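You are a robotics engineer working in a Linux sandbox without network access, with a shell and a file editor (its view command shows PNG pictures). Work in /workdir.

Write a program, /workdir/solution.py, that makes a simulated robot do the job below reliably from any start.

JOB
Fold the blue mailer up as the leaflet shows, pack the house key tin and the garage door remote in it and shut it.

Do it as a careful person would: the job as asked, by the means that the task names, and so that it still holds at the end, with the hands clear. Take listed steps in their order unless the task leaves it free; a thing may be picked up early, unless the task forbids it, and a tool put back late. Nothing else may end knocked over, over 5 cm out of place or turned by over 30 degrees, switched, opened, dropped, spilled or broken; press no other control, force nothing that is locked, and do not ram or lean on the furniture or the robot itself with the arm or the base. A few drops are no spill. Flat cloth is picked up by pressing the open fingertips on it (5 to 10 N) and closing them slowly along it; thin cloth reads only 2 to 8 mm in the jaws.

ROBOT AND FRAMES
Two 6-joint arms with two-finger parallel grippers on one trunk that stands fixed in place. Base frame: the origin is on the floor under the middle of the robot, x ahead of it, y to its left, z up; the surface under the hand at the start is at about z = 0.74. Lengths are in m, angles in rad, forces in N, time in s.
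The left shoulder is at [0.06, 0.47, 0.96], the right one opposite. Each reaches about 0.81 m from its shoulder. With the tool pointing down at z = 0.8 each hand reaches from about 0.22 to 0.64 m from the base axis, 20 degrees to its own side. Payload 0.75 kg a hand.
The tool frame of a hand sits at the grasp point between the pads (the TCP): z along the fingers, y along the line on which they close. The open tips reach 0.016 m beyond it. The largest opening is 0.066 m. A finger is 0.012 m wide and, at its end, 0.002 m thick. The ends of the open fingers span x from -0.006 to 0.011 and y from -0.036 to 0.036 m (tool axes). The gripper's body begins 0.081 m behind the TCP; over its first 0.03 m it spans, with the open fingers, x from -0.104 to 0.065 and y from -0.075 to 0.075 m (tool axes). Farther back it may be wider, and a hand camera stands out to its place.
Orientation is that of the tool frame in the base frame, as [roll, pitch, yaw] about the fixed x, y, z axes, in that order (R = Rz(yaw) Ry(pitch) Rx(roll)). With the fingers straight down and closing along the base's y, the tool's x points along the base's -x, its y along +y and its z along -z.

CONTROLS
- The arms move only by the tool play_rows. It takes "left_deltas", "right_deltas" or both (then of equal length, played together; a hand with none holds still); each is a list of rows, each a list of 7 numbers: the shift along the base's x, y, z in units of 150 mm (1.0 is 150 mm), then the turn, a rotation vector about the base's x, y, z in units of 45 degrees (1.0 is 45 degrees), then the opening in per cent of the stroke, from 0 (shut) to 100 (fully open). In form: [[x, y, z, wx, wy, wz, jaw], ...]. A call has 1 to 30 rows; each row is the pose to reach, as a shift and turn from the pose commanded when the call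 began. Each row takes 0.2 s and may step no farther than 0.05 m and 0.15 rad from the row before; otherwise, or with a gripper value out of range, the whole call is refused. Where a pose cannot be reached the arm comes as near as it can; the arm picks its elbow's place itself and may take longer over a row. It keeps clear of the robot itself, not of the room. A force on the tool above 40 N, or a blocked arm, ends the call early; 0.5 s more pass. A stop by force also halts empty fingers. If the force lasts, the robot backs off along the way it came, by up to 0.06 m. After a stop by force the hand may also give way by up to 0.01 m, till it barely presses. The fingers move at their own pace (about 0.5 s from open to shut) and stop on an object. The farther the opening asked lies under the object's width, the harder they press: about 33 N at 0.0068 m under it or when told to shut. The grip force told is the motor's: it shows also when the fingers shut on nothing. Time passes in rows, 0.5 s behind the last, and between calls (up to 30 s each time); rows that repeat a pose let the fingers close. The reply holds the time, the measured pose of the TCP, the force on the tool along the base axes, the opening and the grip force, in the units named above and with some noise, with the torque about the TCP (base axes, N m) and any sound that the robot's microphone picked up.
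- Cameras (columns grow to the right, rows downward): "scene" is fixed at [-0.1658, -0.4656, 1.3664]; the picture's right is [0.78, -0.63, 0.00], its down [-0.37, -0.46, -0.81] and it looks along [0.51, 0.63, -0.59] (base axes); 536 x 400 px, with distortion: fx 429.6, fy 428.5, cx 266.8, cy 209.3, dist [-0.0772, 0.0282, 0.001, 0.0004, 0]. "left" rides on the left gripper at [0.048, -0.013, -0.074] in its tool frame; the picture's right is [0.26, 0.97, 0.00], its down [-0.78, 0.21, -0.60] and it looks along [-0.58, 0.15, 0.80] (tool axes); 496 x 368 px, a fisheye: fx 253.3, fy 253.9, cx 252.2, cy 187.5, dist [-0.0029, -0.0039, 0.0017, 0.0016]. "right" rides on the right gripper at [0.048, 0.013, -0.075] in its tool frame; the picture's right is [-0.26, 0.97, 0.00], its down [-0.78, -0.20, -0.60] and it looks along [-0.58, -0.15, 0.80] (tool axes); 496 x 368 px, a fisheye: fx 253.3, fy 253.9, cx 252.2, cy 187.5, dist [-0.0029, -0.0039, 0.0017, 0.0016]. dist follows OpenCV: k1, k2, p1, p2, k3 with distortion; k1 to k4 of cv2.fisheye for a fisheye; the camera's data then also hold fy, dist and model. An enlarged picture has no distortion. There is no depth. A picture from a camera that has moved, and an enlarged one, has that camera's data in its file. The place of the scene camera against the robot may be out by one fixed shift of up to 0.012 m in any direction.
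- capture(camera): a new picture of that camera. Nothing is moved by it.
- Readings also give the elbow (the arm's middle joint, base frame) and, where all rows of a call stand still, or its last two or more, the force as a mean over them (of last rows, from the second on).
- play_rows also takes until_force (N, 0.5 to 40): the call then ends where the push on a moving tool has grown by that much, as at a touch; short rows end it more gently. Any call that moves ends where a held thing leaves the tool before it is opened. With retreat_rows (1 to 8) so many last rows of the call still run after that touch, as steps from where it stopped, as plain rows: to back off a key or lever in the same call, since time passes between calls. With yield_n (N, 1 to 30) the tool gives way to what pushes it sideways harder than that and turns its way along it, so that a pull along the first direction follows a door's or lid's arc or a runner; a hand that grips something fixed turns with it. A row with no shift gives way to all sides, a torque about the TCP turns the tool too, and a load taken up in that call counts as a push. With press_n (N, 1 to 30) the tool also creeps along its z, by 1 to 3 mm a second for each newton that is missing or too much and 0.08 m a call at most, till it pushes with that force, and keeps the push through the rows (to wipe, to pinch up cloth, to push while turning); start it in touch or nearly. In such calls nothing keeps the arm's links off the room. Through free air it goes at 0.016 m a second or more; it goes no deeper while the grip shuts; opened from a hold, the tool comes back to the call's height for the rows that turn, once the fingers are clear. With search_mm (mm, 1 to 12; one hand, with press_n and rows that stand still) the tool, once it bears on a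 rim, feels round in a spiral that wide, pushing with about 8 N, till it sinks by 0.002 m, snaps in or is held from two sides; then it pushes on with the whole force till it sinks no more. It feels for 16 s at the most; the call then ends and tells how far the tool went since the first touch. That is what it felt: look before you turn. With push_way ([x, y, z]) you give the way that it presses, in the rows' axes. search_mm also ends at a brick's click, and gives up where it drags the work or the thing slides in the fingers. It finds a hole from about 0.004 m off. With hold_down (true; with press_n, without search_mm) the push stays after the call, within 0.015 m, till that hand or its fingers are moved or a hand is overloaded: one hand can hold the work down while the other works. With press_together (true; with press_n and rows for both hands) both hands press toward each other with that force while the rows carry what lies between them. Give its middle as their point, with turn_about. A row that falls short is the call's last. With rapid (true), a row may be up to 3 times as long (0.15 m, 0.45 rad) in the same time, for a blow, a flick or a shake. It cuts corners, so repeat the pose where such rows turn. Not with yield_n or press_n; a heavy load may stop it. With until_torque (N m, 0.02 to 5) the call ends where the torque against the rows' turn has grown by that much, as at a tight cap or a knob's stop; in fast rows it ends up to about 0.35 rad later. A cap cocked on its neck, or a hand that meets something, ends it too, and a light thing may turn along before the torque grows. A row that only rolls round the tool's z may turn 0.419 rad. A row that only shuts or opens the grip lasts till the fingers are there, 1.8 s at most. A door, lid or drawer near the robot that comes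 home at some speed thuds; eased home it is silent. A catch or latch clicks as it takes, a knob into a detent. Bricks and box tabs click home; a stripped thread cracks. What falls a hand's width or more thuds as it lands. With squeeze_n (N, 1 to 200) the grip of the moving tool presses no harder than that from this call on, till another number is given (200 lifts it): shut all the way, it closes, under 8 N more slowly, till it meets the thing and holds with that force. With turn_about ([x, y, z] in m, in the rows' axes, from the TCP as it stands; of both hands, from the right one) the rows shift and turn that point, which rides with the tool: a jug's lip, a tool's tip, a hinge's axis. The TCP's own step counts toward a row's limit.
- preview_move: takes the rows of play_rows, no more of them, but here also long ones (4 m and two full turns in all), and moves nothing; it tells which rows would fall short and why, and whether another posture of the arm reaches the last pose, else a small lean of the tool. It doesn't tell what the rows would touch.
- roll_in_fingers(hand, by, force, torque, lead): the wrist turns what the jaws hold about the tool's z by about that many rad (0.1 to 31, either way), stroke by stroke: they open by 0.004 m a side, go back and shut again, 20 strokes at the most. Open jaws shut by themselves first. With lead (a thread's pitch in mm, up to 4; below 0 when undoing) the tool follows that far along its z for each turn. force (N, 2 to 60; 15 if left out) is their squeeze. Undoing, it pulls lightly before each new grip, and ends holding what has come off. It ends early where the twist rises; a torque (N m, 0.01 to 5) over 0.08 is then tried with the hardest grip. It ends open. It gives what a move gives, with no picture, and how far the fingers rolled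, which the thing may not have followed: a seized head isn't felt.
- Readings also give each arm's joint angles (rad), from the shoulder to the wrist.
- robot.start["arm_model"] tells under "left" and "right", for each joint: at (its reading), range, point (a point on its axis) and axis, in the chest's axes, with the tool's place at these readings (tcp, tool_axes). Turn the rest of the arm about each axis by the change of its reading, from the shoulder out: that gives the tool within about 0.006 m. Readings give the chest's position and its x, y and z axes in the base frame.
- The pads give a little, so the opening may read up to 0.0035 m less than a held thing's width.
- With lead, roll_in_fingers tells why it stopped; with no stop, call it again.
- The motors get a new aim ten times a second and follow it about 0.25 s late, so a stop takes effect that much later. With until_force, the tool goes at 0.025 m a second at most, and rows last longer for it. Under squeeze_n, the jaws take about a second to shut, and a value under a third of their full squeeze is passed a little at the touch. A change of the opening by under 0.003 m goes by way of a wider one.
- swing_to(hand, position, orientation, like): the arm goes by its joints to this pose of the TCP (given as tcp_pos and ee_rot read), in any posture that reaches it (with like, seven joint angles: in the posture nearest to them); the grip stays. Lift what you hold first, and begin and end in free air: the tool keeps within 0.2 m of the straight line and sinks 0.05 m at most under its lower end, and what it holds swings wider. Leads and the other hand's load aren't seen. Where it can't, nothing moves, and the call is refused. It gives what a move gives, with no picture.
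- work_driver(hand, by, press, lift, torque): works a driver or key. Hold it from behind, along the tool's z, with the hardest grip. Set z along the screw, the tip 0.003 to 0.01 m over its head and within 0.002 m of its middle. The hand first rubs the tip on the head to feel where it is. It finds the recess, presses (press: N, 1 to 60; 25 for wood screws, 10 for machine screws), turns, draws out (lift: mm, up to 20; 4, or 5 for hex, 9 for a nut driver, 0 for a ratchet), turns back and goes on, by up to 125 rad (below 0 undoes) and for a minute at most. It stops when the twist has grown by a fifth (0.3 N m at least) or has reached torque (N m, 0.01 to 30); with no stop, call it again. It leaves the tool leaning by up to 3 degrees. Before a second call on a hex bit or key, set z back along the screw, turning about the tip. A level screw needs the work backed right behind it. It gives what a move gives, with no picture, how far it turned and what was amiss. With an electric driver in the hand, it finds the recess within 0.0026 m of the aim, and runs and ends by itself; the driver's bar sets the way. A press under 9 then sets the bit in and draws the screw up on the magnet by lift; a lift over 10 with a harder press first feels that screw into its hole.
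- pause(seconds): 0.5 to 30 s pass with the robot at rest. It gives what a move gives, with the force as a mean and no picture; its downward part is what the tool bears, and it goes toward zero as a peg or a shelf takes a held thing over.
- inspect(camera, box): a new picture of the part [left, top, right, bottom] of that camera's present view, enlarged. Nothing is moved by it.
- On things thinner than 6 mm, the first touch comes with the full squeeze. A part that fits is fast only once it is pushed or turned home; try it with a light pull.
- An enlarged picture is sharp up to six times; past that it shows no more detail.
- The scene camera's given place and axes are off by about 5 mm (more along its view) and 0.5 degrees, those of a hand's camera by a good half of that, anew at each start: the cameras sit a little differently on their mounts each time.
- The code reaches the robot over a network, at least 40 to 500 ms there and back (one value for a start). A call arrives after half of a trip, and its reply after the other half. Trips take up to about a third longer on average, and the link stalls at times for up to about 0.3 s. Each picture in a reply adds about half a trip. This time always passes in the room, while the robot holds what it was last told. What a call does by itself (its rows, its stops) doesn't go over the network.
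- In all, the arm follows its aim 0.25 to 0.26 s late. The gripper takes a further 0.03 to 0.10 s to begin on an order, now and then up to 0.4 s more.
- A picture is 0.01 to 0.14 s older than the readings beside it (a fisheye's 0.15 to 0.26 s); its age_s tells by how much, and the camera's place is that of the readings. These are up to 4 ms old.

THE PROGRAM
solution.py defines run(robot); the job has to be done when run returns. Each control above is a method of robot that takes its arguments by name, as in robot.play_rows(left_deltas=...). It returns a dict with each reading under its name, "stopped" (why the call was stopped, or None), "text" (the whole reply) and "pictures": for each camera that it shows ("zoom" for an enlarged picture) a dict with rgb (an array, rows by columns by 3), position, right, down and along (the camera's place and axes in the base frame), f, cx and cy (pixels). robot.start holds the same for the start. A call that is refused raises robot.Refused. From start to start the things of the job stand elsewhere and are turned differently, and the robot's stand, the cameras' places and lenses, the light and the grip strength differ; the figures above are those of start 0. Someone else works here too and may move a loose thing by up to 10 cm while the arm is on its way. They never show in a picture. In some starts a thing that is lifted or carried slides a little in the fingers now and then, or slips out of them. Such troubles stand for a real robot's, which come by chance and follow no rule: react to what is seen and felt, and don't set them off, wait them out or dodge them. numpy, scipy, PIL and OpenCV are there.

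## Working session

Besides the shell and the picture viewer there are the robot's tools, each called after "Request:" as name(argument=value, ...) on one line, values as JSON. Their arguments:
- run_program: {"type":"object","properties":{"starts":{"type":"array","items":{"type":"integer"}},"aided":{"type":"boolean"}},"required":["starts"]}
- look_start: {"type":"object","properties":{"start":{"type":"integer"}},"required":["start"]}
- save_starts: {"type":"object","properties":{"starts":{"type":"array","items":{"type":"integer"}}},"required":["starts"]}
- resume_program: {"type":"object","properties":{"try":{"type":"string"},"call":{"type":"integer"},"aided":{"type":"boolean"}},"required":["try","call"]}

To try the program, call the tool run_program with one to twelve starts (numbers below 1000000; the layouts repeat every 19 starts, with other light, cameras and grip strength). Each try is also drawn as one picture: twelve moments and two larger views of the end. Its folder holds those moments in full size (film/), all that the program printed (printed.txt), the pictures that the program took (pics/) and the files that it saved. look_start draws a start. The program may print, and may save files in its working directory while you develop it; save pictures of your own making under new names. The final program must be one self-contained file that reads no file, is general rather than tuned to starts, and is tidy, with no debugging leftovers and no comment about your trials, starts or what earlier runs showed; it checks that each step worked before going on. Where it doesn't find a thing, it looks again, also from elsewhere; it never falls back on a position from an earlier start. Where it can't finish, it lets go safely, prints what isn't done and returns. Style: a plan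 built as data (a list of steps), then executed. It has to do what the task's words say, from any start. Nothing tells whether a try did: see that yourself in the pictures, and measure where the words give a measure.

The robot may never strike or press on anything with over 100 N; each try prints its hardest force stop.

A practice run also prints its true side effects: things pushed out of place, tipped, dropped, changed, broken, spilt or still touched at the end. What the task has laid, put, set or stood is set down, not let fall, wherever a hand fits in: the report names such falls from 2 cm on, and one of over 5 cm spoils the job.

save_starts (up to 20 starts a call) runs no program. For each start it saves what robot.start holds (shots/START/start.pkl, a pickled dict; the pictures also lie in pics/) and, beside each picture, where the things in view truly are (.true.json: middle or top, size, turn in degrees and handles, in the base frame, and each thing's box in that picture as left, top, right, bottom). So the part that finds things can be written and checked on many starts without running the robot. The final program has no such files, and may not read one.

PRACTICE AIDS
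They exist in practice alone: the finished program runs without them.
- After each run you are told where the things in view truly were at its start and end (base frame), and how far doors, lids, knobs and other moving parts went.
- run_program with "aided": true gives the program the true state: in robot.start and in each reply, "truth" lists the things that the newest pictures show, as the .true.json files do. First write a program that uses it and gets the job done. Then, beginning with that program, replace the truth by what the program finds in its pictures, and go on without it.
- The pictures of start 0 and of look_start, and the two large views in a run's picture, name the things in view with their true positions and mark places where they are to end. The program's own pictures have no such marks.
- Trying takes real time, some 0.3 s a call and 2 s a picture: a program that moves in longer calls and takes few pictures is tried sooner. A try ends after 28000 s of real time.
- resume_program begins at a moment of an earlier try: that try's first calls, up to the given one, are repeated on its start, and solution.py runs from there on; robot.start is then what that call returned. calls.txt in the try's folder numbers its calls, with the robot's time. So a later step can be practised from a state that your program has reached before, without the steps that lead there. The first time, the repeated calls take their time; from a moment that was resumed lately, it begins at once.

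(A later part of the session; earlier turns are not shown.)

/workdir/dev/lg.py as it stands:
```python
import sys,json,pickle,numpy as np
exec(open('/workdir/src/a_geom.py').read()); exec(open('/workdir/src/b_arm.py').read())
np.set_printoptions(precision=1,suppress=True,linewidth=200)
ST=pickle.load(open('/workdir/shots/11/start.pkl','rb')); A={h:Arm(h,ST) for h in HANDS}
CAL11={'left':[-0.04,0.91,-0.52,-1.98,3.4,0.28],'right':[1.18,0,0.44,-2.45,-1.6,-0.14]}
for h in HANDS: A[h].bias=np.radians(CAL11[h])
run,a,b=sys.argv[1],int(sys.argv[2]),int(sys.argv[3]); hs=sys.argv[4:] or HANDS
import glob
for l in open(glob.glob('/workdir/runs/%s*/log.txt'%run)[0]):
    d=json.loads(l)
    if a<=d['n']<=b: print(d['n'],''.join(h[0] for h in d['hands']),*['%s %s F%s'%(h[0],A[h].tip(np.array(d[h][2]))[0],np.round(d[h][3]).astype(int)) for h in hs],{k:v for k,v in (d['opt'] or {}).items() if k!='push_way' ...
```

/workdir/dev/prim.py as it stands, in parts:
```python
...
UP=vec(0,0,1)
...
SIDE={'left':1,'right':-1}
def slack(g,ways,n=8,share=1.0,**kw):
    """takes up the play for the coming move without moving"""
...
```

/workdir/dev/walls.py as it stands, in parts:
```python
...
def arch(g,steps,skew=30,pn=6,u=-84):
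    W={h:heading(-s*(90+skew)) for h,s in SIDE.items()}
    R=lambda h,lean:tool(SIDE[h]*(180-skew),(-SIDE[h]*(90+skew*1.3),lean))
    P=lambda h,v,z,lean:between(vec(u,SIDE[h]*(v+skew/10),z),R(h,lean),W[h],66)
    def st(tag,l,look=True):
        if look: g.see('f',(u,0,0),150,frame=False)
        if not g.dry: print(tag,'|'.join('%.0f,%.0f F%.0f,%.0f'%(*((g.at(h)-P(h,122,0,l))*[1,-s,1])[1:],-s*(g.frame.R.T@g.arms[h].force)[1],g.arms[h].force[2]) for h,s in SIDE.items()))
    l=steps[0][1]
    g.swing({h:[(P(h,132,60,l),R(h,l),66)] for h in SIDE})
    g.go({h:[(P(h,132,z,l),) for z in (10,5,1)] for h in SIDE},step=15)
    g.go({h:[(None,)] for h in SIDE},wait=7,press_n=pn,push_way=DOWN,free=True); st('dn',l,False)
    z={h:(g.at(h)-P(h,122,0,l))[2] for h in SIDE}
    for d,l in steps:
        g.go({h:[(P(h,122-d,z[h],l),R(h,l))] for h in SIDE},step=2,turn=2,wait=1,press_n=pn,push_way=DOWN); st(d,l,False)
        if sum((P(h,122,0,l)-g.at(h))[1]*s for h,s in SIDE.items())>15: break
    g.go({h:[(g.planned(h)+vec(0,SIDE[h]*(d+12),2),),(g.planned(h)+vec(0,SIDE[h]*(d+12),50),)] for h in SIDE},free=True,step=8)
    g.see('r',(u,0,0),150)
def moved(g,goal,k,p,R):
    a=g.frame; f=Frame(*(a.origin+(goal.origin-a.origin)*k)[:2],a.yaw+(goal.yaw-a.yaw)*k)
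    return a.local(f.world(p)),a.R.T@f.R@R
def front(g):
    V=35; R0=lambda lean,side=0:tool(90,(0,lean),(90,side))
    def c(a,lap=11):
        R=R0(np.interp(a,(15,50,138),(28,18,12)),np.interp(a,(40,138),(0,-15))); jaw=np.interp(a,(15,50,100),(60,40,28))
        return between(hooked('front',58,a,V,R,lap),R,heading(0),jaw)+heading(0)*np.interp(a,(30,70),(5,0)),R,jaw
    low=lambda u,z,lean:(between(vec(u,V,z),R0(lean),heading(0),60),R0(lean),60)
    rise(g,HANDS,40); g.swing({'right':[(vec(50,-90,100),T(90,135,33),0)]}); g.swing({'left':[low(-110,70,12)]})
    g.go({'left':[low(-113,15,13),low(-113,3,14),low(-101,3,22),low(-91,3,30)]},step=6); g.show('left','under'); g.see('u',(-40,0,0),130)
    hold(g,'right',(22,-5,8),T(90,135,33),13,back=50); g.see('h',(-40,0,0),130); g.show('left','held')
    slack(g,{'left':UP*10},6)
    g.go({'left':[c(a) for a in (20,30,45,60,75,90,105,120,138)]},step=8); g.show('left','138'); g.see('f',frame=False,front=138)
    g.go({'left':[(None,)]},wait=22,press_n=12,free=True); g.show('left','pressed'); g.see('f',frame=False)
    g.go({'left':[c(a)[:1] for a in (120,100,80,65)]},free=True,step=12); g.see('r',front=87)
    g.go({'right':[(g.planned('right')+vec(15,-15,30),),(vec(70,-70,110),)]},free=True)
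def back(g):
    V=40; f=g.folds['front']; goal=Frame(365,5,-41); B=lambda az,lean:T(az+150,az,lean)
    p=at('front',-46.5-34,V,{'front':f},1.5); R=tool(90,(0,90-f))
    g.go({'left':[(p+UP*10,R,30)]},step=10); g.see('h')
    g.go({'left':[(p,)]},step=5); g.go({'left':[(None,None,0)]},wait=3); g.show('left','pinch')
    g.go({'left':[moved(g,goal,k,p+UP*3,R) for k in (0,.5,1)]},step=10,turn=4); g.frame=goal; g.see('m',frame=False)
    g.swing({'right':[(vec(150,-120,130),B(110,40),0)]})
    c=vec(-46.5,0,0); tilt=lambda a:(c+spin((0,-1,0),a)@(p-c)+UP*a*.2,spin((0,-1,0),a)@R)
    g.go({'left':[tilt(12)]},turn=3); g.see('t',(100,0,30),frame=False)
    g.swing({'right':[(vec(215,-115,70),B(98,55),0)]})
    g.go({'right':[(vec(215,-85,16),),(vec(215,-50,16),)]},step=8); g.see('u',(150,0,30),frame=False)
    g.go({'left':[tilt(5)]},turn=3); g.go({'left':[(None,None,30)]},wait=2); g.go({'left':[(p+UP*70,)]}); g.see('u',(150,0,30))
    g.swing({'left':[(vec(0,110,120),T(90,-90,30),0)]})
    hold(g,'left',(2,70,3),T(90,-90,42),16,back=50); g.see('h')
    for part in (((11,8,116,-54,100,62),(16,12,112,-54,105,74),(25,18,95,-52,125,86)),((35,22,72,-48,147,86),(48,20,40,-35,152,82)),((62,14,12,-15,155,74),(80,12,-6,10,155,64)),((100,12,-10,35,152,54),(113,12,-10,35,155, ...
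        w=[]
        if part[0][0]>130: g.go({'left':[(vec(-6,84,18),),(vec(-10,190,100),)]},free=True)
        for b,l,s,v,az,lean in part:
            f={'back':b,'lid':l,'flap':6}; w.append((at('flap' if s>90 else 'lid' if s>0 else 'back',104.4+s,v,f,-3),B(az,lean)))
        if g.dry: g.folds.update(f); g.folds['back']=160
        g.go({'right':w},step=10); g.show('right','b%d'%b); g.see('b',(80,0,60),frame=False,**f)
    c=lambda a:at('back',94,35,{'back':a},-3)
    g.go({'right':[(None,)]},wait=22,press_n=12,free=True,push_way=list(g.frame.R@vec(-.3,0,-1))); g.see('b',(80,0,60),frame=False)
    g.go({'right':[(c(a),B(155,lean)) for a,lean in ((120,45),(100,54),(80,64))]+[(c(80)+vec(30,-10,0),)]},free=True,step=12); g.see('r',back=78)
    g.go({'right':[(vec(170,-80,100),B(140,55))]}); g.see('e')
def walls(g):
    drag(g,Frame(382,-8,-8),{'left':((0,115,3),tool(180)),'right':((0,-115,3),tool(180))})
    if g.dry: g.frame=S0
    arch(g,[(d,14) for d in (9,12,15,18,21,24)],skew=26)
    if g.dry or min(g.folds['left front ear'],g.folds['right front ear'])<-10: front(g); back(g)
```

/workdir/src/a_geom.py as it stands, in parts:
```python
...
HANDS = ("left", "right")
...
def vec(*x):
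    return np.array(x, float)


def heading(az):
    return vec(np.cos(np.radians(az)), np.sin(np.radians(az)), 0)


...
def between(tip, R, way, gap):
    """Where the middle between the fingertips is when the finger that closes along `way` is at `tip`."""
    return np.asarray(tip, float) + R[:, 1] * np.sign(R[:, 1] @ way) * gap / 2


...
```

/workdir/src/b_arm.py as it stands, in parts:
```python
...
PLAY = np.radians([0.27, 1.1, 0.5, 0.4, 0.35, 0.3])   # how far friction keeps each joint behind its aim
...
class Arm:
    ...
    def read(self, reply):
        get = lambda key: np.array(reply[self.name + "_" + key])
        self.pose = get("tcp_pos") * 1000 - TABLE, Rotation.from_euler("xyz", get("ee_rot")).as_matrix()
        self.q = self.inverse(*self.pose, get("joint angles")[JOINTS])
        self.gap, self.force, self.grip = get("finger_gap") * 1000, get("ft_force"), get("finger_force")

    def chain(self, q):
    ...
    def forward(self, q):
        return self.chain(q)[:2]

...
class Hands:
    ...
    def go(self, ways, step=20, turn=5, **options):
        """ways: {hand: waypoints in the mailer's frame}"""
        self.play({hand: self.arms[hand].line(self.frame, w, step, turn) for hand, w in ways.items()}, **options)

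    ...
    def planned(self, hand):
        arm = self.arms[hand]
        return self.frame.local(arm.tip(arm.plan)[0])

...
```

Request:
run_program(starts=[11], aided=true)

```text
start 11: the program crashed; ended at 81 s after 41 calls; force stops 0; side effects: none; picture: runs/047_start11/film.png
truly, at the start (base frame, m): blue mailer middle [0.37, 0.053, 0.741], turned -97.0 degrees; house key tin middle [0.443, 0.358, 0.748], turned 157.0 degrees; blue mailer inside top [0.373, 0.052, 0.743], turned -97.0 degrees; garage door remote middle [0.381, -0.262, 0.748], turned -5.0 degrees; blue mailer right wall top middle [0.353, -0.091, 0.741], turned to -0.0 degrees (shut 90.0, open 0.0); blue mailer right outer wall middle [0.356, -0.059, 0.741], turned to -0.0 degrees (shut 90.0, open 0.0); blue mailer right inner wall middle [0.349, -0.122, 0.741], turned to -0.0 degrees (shut 90.0, open 0.0); blue mailer right front ear middle [0.284, -0.038, 0.741], turned to -0.0 degrees (shut 90.0, open 0.0); blue mailer right back ear middle [0.431, -0.055, 0.741], turned to 0.0 degrees (shut 90.0, open 0.0); blue mailer front wall middle [0.295, 0.062, 0.741], turned to 0.0 degrees (shut 90.0, open 0.0); blue mailer back wall middle [0.445, 0.044, 0.741], turned to -0.0 degrees (shut 90.0, open 0.0); blue mailer right lid wing middle [0.507, -0.057, 0.741], turned to 0.0 degrees (shut 90.0, open 0.0); blue mailer lid middle [0.518, 0.035, 0.741], turned to -0.0 degrees (shut 90.0, open 0.0); blue mailer left front ear middle [0.308, 0.161, 0.741], turned to -0.0 degrees (shut 90.0, open 0.0); blue mailer left outer wall middle [0.383, 0.164, 0.741], turned to -0.0 degrees (shut 90.0, open 0.0); blue mailer left wall top middle [0.387, 0.197, 0.741], turned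 to -0.0 degrees (shut 90.0, open 0.0)
truly, at the end (base frame, m): blue mailer middle [0.4, -0.016, 0.742], turned -99.0 degrees; house key tin middle [0.443, 0.358, 0.748], turned 157.0 degrees; blue mailer inside top [0.404, -0.017, 0.744], turned -99.0 degrees; garage door remote middle [0.381, -0.262, 0.748], turned -5.0 degrees; blue mailer left front ear middle [0.343, 0.095, 0.742], turned to -0.9 degrees (shut 90.0, open 0.0); blue mailer left outer wall middle [0.418, 0.095, 0.742], turned to -0.0 degrees (shut 90.0, open 0.0); blue mailer left wall top middle [0.423, 0.127, 0.742], turned to 0.8 degrees (shut 90.0, open 0.0); blue mailer left inner wall middle [0.428, 0.158, 0.742], turned to 0.9 degrees (shut 90.0, open 0.0); blue mailer front wall middle [0.326, -0.004, 0.743], turned to 0.5 degrees (shut 90.0, open 0.0); blue mailer right inner wall middle [0.372, -0.19, 0.743], turned to 0.0 degrees (shut 90.0, open 0.0); blue mailer right wall top middle [0.377, -0.159, 0.743], turned to 0.4 degrees (shut 90.0, open 0.0); blue mailer left back ear middle [0.489, 0.071, 0.742], turned to 1.0 degrees (shut 90.0, open 0.0); blue mailer right outer wall middle [0.382, -0.127, 0.743], turned to -0.0 degrees (shut 90.0, open 0.0); blue mailer right back ear middle [0.457, -0.126, 0.743], turned to 0.3 degrees (shut 90.0, open 0.0); blue mailer right front ear middle [0.311, -0.103, 0.743], turned to -2.4 degrees (shut 90.0, open 0.0); blue mailer back wall middle [0.475, -0.028, 0.742], turned to 0.2 degrees (shut 90.0, open 0.0)
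truly, parts that move: blue mailer right wall top turns from 90 (shut) to 0 (open) degrees: -0 at the start, -0 to 0.4 on the way, 0.4 at the end; blue mailer right outer wall turns from 90 (shut) to 0 (open) degrees: -0 at the start, -0.3 to 0.2 on the way, -0 at the end; blue mailer right inner wall turns from 90 (shut) to 0 (open) degrees: -0 at the start, -0 to -0 on the way, 0 at the end; blue mailer right front ear turns from 90 (shut) to 0 (open) degrees: -0 at the start, -62.4 to -0 on the way, -2.4 at the end; blue mailer right back ear turns from 90 (shut) to 0 (open) degrees: 0 at the start, 0 to 0.3 on the way, 0.3 at the end; blue mailer front wall turns from 90 (shut) to 0 (open) degrees: 0 at the start, -1.9 to 3.8 on the way, 0.5 at the end; blue mailer back wall turns from 90 (shut) to 0 (open) degrees: -0 at the start, -0 to 0.4 on the way, 0.2 at the end; blue mailer right lid wing turns from 90 (shut) to 0 (open) degrees: 0 at the start, 0 to 0 on the way, 0 at the end
#7 01drag  @382,3,-7
dn -12,-1 F1,7|-14,1 F0,11
9 3,-2 F-14,13|1,-0 F-18,12
12 3,-2 F-15,7|1,-0 F-19,10
15 11,-2 F-8,7|11,0 F-8,6
#15 02r front=-1 LFE=-4 LI=1 RFE=-21 @383,1,-8 tilt 3
#19 under l [-67.   37.1  15.3] lag [-2.   2.1 -2.7] F [ 2 -4 -1] gap 60.1
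#20 03u RFE=-20 @396,-3,-10 tilt 3
#25 04h front=4 LFE=-0 RFE=-0 @397,-1,-10
#25 held l [-82.9  34.6  15.6] lag [-2.6  2.3 -2.4] F [ 1 -2 -3] gap 60.2
#27 138 l [-0.2 37.5 35. ] lag [-1.3  1.7 -1.9] F [-3  3  1] gap 27.1
#28 05f front=0 @400,0,-11
#29 pressed l [14.5 23.8  5.1] lag [0. 0. 0.] F [-7  7 12] gap 28.3
#30 06f  @400,0,-11
#32 07r  @400,1,-11
#35 08h  @400,-16,-9
#37 pinch l [-73.5  56.3  26.9] lag [ 7.  16.3 25.1] F [0 1 2] gap 0.2
#39 09m  @400,-16,-9
Traceback (most recent call last):
  File "solution.py", line 504, in run
    def run(robot): walls(Dev(robot))
                    ~~~~~^^^^^^^^^^^^
  File "solution.py", line 503, in walls
    if g.dry or min(g.folds['left front ear'],g.folds['right front ear'])<-10: front(g); back(g)
                                                                                         ~~~~^^^
  File "solution.py", line 482, in back
    g.go({'left':[tilt(12)]},turn=3); g.see('t',(100,0,30),frame=False)
    ~~~~^^^^^^^^^^^^^^^^^^^^^^^^^^^^
  File "solution.py", line 293, in go
    self.play({hand: self.arms[hand].line(self.frame, w, step, turn) for hand, w in ways.items()}, **options)
                     ~~~~~~~~~~~~~~~~~~~~^^^^^^^^^^^^^^^^^^^^^^^^^^^
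  File "solution.py", line 230, in line
    q = self.solve(p + (p1 - p) * k, rodrigues(w * k) @ R, q)
  File "solution.py", line 215, in solve
    raise Trouble("the %s hand cannot reach %s (joints %s)" % (self.name, p.round(), np.degrees(q).round()))
<run_path>.Trouble: the left hand cannot reach [331.  88.  -1.] (joints [  66.   69.  117. -153.  101.   93.])
```

```bash
cd /workdir
python3 - <<'E'
s=open('dev/walls.py').read()
s=s.replace("in SIDE.items())>15: break","in SIDE.items())>32: break").replace("(9,12,15,18,21,24)","(10,14,18,21,24)")
s=s.replace("low=lambda u,z,lean:(between(vec(u,V,z),R0(lean),heading(0),60),R0(lean),60)","low=lambda u,z,lean:(between(vec(u,V,z),R0(lean),heading(0),66),R0(lean),66)")
s=s.replace("low(-110,70,12)","low(-108,70,22)").replace("low(-113,15,13),low(-113,3,14),low(-101,3,22),low(-91,3,30)","low(-112,20,23),low(-111,5,24),low(-101,5,28),low(-90,4,33)")
s=s.replace("(28,18,12)","(32,18,12)").replace("(60,40,28)","(66,40,28)")
s=s.replace("def back(g):\n","def back(g):\n    assert g.folds['front']>60\n")
open('dev/walls.py','w').write(s)
E
./mk dev/prim.py dev/walls.py dev/x.py; python3 dev/dry.py 10 | grep -v "finger/front=2"
```

```text
#17 front:467 (16 rows)  l.bar/stand=-2@11
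#23 front:470 (16 rows)  l.bar/stand=3@1
#48 back:491 (9 rows)  l.finger/LW=2@3 l.bar/LW=-1@1 l.wrist/LW=-1@1
#51 back:498 (11 rows)  r.finger/back=4@1
time 117 s, 52 calls
```

Request:
run_program(starts=[11], aided=true)

```text
start 11: the program ran to its end; ended at 129 s after 74 calls; force stops 0; side effects: none; picture: runs/048_start11/film.png
truly, at the start (base frame, m): blue mailer middle [0.37, 0.053, 0.741], turned -97.0 degrees; house key tin middle [0.443, 0.358, 0.748], turned 157.0 degrees; blue mailer inside top [0.373, 0.052, 0.743], turned -97.0 degrees; garage door remote middle [0.381, -0.262, 0.748], turned -5.0 degrees; blue mailer right wall top middle [0.353, -0.091, 0.741], turned to -0.0 degrees (shut 90.0, open 0.0); blue mailer right outer wall middle [0.356, -0.059, 0.741], turned to -0.0 degrees (shut 90.0, open 0.0); blue mailer right inner wall middle [0.349, -0.122, 0.741], turned to -0.0 degrees (shut 90.0, open 0.0); blue mailer right front ear middle [0.284, -0.038, 0.741], turned to -0.0 degrees (shut 90.0, open 0.0); blue mailer right back ear middle [0.431, -0.055, 0.741], turned to 0.0 degrees (shut 90.0, open 0.0); blue mailer front wall middle [0.295, 0.062, 0.741], turned to 0.0 degrees (shut 90.0, open 0.0); blue mailer back wall middle [0.445, 0.044, 0.741], turned to -0.0 degrees (shut 90.0, open 0.0); blue mailer right lid wing middle [0.507, -0.057, 0.741], turned to 0.0 degrees (shut 90.0, open 0.0); blue mailer lid middle [0.518, 0.035, 0.741], turned to -0.0 degrees (shut 90.0, open 0.0); blue mailer left front ear middle [0.308, 0.161, 0.741], turned to -0.0 degrees (shut 90.0, open 0.0); blue mailer left outer wall middle [0.383, 0.164, 0.741], turned to -0.0 degrees (shut 90.0, open 0.0); blue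 mailer left wall top middle [0.387, 0.197, 0.741], turned to -0.0 degrees (shut 90.0, open 0.0)
truly, at the end (base frame, m): blue mailer middle [0.375, 0.02, 0.742], turned -131.0 degrees; house key tin middle [0.443, 0.358, 0.748], turned 157.0 degrees; blue mailer inside top [0.378, 0.017, 0.743], turned -131.0 degrees; garage door remote middle [0.381, -0.262, 0.748], turned -5.0 degrees; blue mailer left inner wall middle [0.492, 0.152, 0.742], turned to 0.7 degrees (shut 90.0, open 0.0); blue mailer left wall top middle [0.471, 0.128, 0.742], turned to 0.5 degrees (shut 90.0, open 0.0); blue mailer right lid wing middle [0.426, -0.149, 0.742], turned to 0.1 degrees (shut 90.0, open 0.0); blue mailer left outer wall middle [0.45, 0.104, 0.742], turned to 0.1 degrees (shut 90.0, open 0.0); blue mailer left front ear middle [0.397, 0.133, 0.767], turned to -13.0 degrees (shut 90.0, open 0.0); blue mailer lid middle [0.488, -0.079, 0.742], turned to -0.0 degrees (shut 90.0, open 0.0); blue mailer tuck flap middle [0.54, -0.125, 0.742], turned to 0.1 degrees (shut 90.0, open 0.0); blue mailer left back ear middle [0.497, 0.046, 0.742], turned to 1.3 degrees (shut 90.0, open 0.0); blue mailer right back ear middle [0.365, -0.104, 0.742], turned to 0.5 degrees (shut 90.0, open 0.0); blue mailer back wall middle [0.432, -0.03, 0.742], turned to 0.0 degrees (shut 90.0, open 0.0); blue mailer left lid wing middle [0.549, -0.009, 0.742], turned to 1.1 degrees (shut 90.0, open 0.0); blue mailer front wall middle [0.334, 0.056, 0.769], turned to 74.0 degrees (shut 90.0, open 0.0)
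truly, parts that move: blue mailer right wall top turns from 90 (shut) to 0 (open) degrees: -0 at the start, -0 to 0.3 on the way, 0.3 at the end; blue mailer right outer wall turns from 90 (shut) to 0 (open) degrees: -0 at the start, -1.9 to 0.5 on the way, 0 at the end; blue mailer right inner wall turns from 90 (shut) to 0 (open) degrees: -0 at the start, -0 to -0 on the way, -0 at the end; blue mailer right front ear turns from 90 (shut) to 0 (open) degrees: -0 at the start, -87.6 to -0 on the way, -25.2 at the end; blue mailer right back ear turns from 90 (shut) to 0 (open) degrees: 0 at the start, 0 to 0.5 on the way, 0.5 at the end; blue mailer front wall turns from 90 (shut) to 0 (open) degrees: 0 at the start, -1.9 to 148.2 on the way, 74 at the end; blue mailer back wall turns from 90 (shut) to 0 (open) degrees: -0 at the start, -0.2 to 0.7 on the way, 0 at the end; blue mailer right lid wing turns from 90 (shut) to 0 (open) degrees: 0 at the start, 0 to 0.1 on the way, 0.1 at the end
#7 01drag  @382,3,-7
dn -13,-1 F1,6|-13,1 F-1,12
10 2,-2 F-14,10|3,-0 F-20,14
14 10,-2 F-7,2|10,2 F-7,1
18 11,-2 F-15,12|11,-0 F-21,16
21 19,-1 F-5,2|18,1 F-5,1
#16 02r LFE=-2 LI=1 RFE=-33 RO=-2 @381,1,-8 tilt 5
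#20 under l [-64.1  37.3  20.7] lag [-1.8  2.3 -1.2] F [0 0 1] gap 66.1
#21 03u RFE=-30 @393,-3,-10 tilt 4
#26 04h front=5 LBE=1 RFE=-2 RO=0 @394,-1,-10
#26 held l [-79.6  36.2  18.1] lag [-2.9  3.7 -3.9] F [0 0 0] gap 66.1
#28 138 l [-2.8 34.2 36.9] lag [-3.9 -1.6  0. ] F [-6  2  3] gap 28.5
#29 05f front=123 LFE=-0 RFE=-16 @407,-4,-13
#30 pressed l [ 9.1 33.6 24.8] lag [0. 0. 0.] F [-6  8 11] gap 28.4
#31 06f front=148 LFE=-32 RFE=-40 @407,-4,-13
#33 07r front=78 LFE=-13 RFE=-27 @407,-3,-13
#36 08h  @401,-16,-12
#38 pinch l [-53.3  39.3  37.7] lag [-0.  -0.7  2.9] F [-2  3  2] gap 2.1
#40 09m LO=1 LW=1 @372,4,-40 tilt 1
#44 10t front=67 @370,4,-41 tilt 1
#47 11u  @369,4,-41 tilt 1
#51 12u front=74 @372,4,-41
#57 13h  @375,-1,-41
#58 b25 r [171.8 -51.2  84.2] lag [ 0.3  0.8 -3.9] F [-2 -2  2] gap 0.1
#59 14b  @375,-1,-41
#60 b48 r [104.  -35.2  74. ] lag [-0.4 -0.2 -5.9] F [-2 -4  2] gap 0.1
#61 15b  @376,-1,-41
#62 b80 r [59.4  8.5 41.3] lag [ -0.6  -1.5 -10.5] F [ 0  0 -2] gap 0.1
#63 16b  @376,-1,-41
#64 b113 r [32.4 33.  34.3] lag [  0.5  -2.  -13.1] F [ 0 -1 -2] gap 0.1
#65 17b  @376,-1,-41
#67 b145 r [10.2 32.7 24.4] lag [ 0.3 -2.3 -8.3] F [-1 -8  2] gap 0.1
#68 18b RFE=-26 @374,19,-41
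#70 19b  @376,26,-41
#72 20r  @375,20,-41
#74 21e  @375,20,-41
```

```bash
cd /workdir
python3 - <<'E'
s=open('dev/walls.py').read()
s=s.replace("    g.go({'right':[(g.planned('right')+vec(15,-15,30),),(vec(70,-70,110),)]},free=True)","    unhold(g,'right',vec(70,-70,110))")
s=s.replace("def moved(","def unhold(g,h,to):\n    slack(g,{h:UP*10},4); g.go({h:[(g.planned(h)+UP*22,)]},step=8); g.go({h:[(to,)]},free=True)\ndef moved(")
s=s.replace("+UP*a*.2,","+UP*max(0,a-7)*4.5,").replace("tilt(12)","tilt(14)").replace("tilt(5)","tilt(7)")
s=s.replace("(vec(215,-85,16),),(vec(215,-50,16),)","(vec(215,-85,9),),(vec(215,-52,9),)").replace("B(98,55)","B(98,58)")
s=s.replace("g.go({'left':[(vec(-6,84,18),),(vec(-10,190,100),)]},free=True)","slack(g,{'left':UP*10},4); g.go({'left':[(g.planned('left')+UP*12,),(vec(-6,88,22),),(vec(-10,190,100),)]},free=True)")
open('dev/walls.py','w').write(s)
E
./mk dev/prim.py dev/walls.py dev/x.py; python3 dev/dry.py 24 | grep -v "finger/front=2"; python3 dev/lg.py 048 26 31 right
```

```text
#50 slack:410 (4 rows)  l.finger/LBE=2@1 l.finger/LW=2@1 l.bar/LW=-1@1 l.wrist/LW=-1@1
#51 back:493 (10 rows)  l.finger/LW=2@1 l.bar/LW=-1@1 l.wrist/LW=0@1
#54 back:500 (11 rows)  r.finger/back=4@1
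time 121 s, 55 calls
27  r [418.   -8.5   3.3] F[-6 -7 14] 
28 l r [427.7 -11.8   3.1] F[-2 -7 15] 
30 l r [427.8 -11.8   3.1] F[-2 -8 14] {'press_n': 12}
```

Request:
run_program(starts=[11], aided=true)

```text
start 11: the program ran to its end; ended at 135 s after 77 calls; force stops 0; side effects: none; picture: runs/049_start11/film.png
truly, at the start (base frame, m): blue mailer middle [0.37, 0.053, 0.741], turned -97.0 degrees; house key tin middle [0.443, 0.358, 0.748], turned 157.0 degrees; blue mailer inside top [0.373, 0.052, 0.743], turned -97.0 degrees; garage door remote middle [0.381, -0.262, 0.748], turned -5.0 degrees; blue mailer right wall top middle [0.353, -0.091, 0.741], turned to -0.0 degrees (shut 90.0, open 0.0); blue mailer right outer wall middle [0.356, -0.059, 0.741], turned to -0.0 degrees (shut 90.0, open 0.0); blue mailer right inner wall middle [0.349, -0.122, 0.741], turned to -0.0 degrees (shut 90.0, open 0.0); blue mailer right front ear middle [0.284, -0.038, 0.741], turned to -0.0 degrees (shut 90.0, open 0.0); blue mailer right back ear middle [0.431, -0.055, 0.741], turned to 0.0 degrees (shut 90.0, open 0.0); blue mailer front wall middle [0.295, 0.062, 0.741], turned to 0.0 degrees (shut 90.0, open 0.0); blue mailer back wall middle [0.445, 0.044, 0.741], turned to -0.0 degrees (shut 90.0, open 0.0); blue mailer right lid wing middle [0.507, -0.057, 0.741], turned to 0.0 degrees (shut 90.0, open 0.0); blue mailer lid middle [0.518, 0.035, 0.741], turned to -0.0 degrees (shut 90.0, open 0.0); blue mailer left front ear middle [0.308, 0.161, 0.741], turned to -0.0 degrees (shut 90.0, open 0.0); blue mailer left outer wall middle [0.383, 0.164, 0.741], turned to -0.0 degrees (shut 90.0, open 0.0); blue mailer left wall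 top middle [0.387, 0.197, 0.741], turned to -0.0 degrees (shut 90.0, open 0.0)
truly, at the end (base frame, m): blue mailer middle [0.379, 0.021, 0.742], turned -129.0 degrees; house key tin middle [0.443, 0.358, 0.748], turned 157.0 degrees; blue mailer inside top [0.382, 0.019, 0.743], turned -129.0 degrees; garage door remote middle [0.381, -0.262, 0.748], turned -5.0 degrees; blue mailer left inner wall middle [0.489, 0.159, 0.742], turned to 0.7 degrees (shut 90.0, open 0.0); blue mailer left wall top middle [0.47, 0.134, 0.742], turned to 0.5 degrees (shut 90.0, open 0.0); blue mailer right lid wing middle [0.437, -0.144, 0.742], turned to 0.8 degrees (shut 90.0, open 0.0); blue mailer left outer wall middle [0.449, 0.109, 0.742], turned to 0.1 degrees (shut 90.0, open 0.0); blue mailer left front ear middle [0.396, 0.136, 0.766], turned to -12.3 degrees (shut 90.0, open 0.0); blue mailer lid middle [0.496, -0.072, 0.742], turned to -0.0 degrees (shut 90.0, open 0.0); blue mailer tuck flap middle [0.55, -0.116, 0.742], turned to 0.4 degrees (shut 90.0, open 0.0); blue mailer left back ear middle [0.499, 0.053, 0.742], turned to 1.0 degrees (shut 90.0, open 0.0); blue mailer right back ear middle [0.374, -0.103, 0.742], turned to 0.6 degrees (shut 90.0, open 0.0); blue mailer back wall middle [0.438, -0.026, 0.742], turned to 0.0 degrees (shut 90.0, open 0.0); blue mailer left lid wing middle [0.553, 0.001, 0.742], turned to 1.0 degrees (shut 90.0, open 0.0); blue mailer front wall middle [0.336, 0.056, 0.769], turned to 73.0 degrees (shut 90.0, open 0.0)
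truly, parts that move: blue mailer right wall top turns from 90 (shut) to 0 (open) degrees: -0 at the start, -0 to 0.4 on the way, 0.2 at the end; blue mailer right outer wall turns from 90 (shut) to 0 (open) degrees: -0 at the start, -2.3 to 0.4 on the way, 0 at the end; blue mailer right inner wall turns from 90 (shut) to 0 (open) degrees: -0 at the start, -0 to -0 on the way, -0 at the end; blue mailer right front ear turns from 90 (shut) to 0 (open) degrees: -0 at the start, -85.5 to -0 on the way, -23.3 at the end; blue mailer right back ear turns from 90 (shut) to 0 (open) degrees: 0 at the start, 0 to 0.6 on the way, 0.6 at the end; blue mailer front wall turns from 90 (shut) to 0 (open) degrees: 0 at the start, -1.9 to 147.9 on the way, 73 at the end; blue mailer back wall turns from 90 (shut) to 0 (open) degrees: -0 at the start, -0.1 to 0.7 on the way, 0 at the end; blue mailer right lid wing turns from 90 (shut) to 0 (open) degrees: 0 at the start, 0 to 0.8 on the way, 0.8 at the end
#7 01drag  @382,4,-7
dn -11,-1 F2,5|-13,1 F-1,11
10 2,-2 F-14,12|2,-0 F-19,14
14 10,-1 F-5,2|10,2 F-6,1
18 13,-2 F-13,14|14,0 F-15,14
21 18,-2 F-7,4|19,0 F-4,1
#16 02r LFE=-2 LI=1 RFE=-32 RO=-2 @384,1,-9 tilt 5
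#20 under l [-64.5  37.7  20.3] lag [-2.2  2.7 -1.7] F [ 0 -1  1] gap 65.8
#21 03u RFE=-29 @396,-4,-11 tilt 4
#26 04h front=4 LFE=-0 RFE=-0 RO=0 @399,0,-11
#26 held l [-81.5  34.6  18.1] lag [-3.   3.6 -3.9] F [0 1 4] gap 65.7
#28 138 l [-3.3 33.6 36.3] lag [-4.4 -2.2 -0.6] F [-6  3  4] gap 28.9
#29 05f front=121 RFE=-15 @413,-2,-15
#30 pressed l [ 8.9 32.6 24.6] lag [0. 0. 0.] F [-9  8 12] gap 28.9
#31 06f front=148 LFE=-31 RFE=-38 @413,-2,-15
#33 07r front=76 LFE=-12 RFE=-25 @413,-2,-15
#38 08h  @407,-7,-16
#40 pinch l [-51.8  35.5  38.4] lag [ 2.6 -4.5  3.8] F [-2  0  1] gap 2.4
#42 09m LW=1 @374,5,-41 tilt 1
#46 10t front=58 @370,5,-41 tilt 6
#49 11u flap=2 @373,7,-39 tilt 6
#53 12u front=70 RFE=-24 @376,7,-40
#59 13h front=73 @380,3,-39
#60 b25 r [172.4 -49.6  85.5] lag [ 0.9  2.4 -2.7] F [-2 -2  3] gap 0.0
#61 14b  @381,3,-39
#62 b48 r [104.8 -32.8  76.3] lag [ 0.4  2.2 -3.6] F [-2 -4  3] gap 0.0
#63 15b  @381,2,-39
#64 b80 r [60.4  9.3 43.6] lag [ 0.5 -0.7 -8.2] F [-1  1 -2] gap 0.0
#65 16b  @381,2,-39
#66 b113 r [32.7 34.9 38.6] lag [ 0.7 -0.1 -8.8] F [-1 -2 -2] gap 0.0
#67 17b  @381,2,-39
#70 b145 r [11.3 34.6 25.5] lag [ 1.5 -0.4 -7.1] F [-2 -7  1] gap 0.0
#71 18b  @378,22,-38
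#73 19b  @379,28,-39
#75 20r  @379,21,-39
#77 21e  @379,21,-39
```

```bash
cd /workdir
cat > /tmp/fit.py <<'E'
exec(open('/workdir/dev/pose.py').read())
import json,glob
np.set_printoptions(precision=2,suppress=True,linewidth=200)
for h in HANDS:
    a=ARM[h]; D=[]
    for f in sorted(glob.glob('/workdir/runs/0[34]*/log.txt')):
        L=[json.loads(l) for l in open(f)]
        for p,e in zip(L,L[1:]):
            if h in e['hands'] and not e['opt']:
                aim,plan,q,F=[np.array(x) for x in e[h]]
                if a.forward(q)[0][2]<45: continue
                aim0=np.array(p[h][0]); dq=q-np.array(p[h][2])
                D.append((aim,plan,q,dq,e['free']))
    print(h,len(D))
    for j in range(6):
        X=[];Y=[]
        for aim,plan,q,dq,free in D:
            if free: continue
            s=(aim-plan)[j]/PLAY[j]
            if abs(s)<.95: continue
            p,R,A,P=a.chain(q); c=p-R[:,2]*130
            tq=np.cross(c-P[j],[0,0,-1])@A[j]/(400 if j<3 else 70)
            X.append([np.sign(s),1,tq,np.sign(s)*abs(tq)]); Y.append(np.degrees(aim-q)[j])
        X=np.array(X);Y=np.array(Y); out=''
        for cols in ([0],[0,1],[0,1,2],[0,1,2,3]):
            w=np.linalg.lstsq(X[:,cols],Y,rcond=None)[0]; out+=' %s rms %.2f |'%(w,np.std(Y-X[:,cols]@w))
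        print(j,len(Y),out)
E
python3 /tmp/fit.py
```

```text
left 211
0 83  [0.12] rms 0.35 | [0.13 0.1 ] rms 0.35 | [0.13 0.1  0.  ] rms 0.35 | [0.13 0.1  0.   0.  ] rms 0.35 |
1 86  [1.39] rms 0.87 | [1.39 0.03] rms 0.87 | [ 1.36 -1.48  1.32] rms 0.85 | [-2.71 -2.26  1.93  3.54] rms 0.72 |
2 75  [0.28] rms 0.53 | [ 0.27 -0.32] rms 0.53 | [ 0.25  0.19 -0.83] rms 0.53 | [ 0.1   0.25 -0.92  0.25] rms 0.53 |
3 83  [-0.16] rms 1.30 | [-0.15 -0.02] rms 1.30 | [-0.1  -0.43 -2.58] rms 1.19 | [ 0.29 -0.61 -3.25 -1.93] rms 1.15 |
4 86  [-0.] rms 0.59 | [-0.    0.01] rms 0.59 | [-0.01  0.05 -0.57] rms 0.57 | [-0.02  0.05 -0.56  0.04] rms 0.57 |
5 86  [-0.16] rms 1.19 | [-0.15  0.24] rms 1.19 | [  -0.01    0.62 2938.28] rms 1.02 | [   0.12    0.65 2912.17 -612.4 ] rms 1.01 |
right 194
0 67  [0.45] rms 0.60 | [0.4  0.08] rms 0.60 | [0.4  0.08 0.  ] rms 0.60 | [0.4  0.08 0.   0.  ] rms 0.60 |
1 77  [1.31] rms 0.87 | [ 1.26 -0.28] rms 0.87 | [ 1.23  2.59 -2.37] rms 0.78 | [-2.77  1.68 -1.58  3.31] rms 0.56 |
2 73  [-0.1] rms 0.46 | [-0.08 -0.1 ] rms 0.45 | [-0.13 -1.21  1.83] rms 0.42 | [ 0.16 -1.22  1.86 -0.48] rms 0.42 |
3 67  [0.01] rms 0.82 | [0.07 0.29] rms 0.82 | [-0.1   1.    2.46] rms 0.67 | [-0.68  1.02  2.03  2.1 ] rms 0.55 |
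4 76  [0.15] rms 0.73 | [0.18 0.4 ] rms 0.73 | [0.17 0.41 0.08] rms 0.73 | [ 0.32  0.42  0.14 -0.59] rms 0.72 |
5 71  [0.03] rms 0.75 | [ 0.2  -0.23] rms 0.74 | [   0.11    0.27 3331.19] rms 0.67 | [    0.66    -0.16  1221.08 -3038.76] rms 0.64 |
```

```bash
cd /workdir && ls
```

```text
dev
mk
pics
runs
shots
solution.py
src
start0
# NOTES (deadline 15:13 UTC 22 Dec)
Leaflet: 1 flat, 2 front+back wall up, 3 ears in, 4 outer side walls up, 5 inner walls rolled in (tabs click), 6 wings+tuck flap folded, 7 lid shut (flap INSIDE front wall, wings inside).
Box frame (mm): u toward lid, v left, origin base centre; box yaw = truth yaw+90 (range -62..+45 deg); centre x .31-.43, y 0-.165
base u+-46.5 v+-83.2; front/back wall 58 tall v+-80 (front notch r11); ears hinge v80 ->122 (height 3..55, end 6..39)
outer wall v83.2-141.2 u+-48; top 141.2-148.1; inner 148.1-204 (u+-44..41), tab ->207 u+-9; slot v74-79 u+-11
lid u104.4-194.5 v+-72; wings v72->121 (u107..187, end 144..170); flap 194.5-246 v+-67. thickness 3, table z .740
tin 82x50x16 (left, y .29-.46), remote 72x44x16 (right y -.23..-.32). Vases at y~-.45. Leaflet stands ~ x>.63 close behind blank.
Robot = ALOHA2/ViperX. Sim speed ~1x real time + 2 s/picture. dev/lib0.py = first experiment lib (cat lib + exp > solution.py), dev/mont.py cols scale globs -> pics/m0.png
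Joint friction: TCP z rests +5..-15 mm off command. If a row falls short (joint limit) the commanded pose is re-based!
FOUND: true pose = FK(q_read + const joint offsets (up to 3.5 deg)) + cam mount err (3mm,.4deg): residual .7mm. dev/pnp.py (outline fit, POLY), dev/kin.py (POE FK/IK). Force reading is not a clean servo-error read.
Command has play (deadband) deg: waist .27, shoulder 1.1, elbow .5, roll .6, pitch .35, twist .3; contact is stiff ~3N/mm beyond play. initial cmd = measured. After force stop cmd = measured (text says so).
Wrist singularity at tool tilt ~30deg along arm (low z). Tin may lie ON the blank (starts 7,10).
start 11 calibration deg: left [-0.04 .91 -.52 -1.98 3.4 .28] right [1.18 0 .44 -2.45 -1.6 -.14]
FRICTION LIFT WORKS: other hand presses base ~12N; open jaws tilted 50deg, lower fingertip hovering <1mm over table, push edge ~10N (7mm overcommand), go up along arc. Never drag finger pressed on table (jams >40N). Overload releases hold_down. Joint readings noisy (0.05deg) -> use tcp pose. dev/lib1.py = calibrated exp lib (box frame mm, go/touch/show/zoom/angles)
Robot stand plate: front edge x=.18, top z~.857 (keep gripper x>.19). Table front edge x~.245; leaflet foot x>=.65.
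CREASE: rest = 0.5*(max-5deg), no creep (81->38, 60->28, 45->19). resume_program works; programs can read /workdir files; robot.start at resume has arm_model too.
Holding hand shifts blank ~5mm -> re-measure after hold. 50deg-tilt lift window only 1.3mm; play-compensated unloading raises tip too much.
Hinge limit ~140deg. rest 72 after brief 139, 77/80/82 after repeated pressing at limit; 15s hold at 66-75deg adds 3deg. Reverse bending also sets (0.5*(d-5)). Base must be held near the hinge or finger friction lifts it. Replays of long contact sequences diverge (resume inexact).
```

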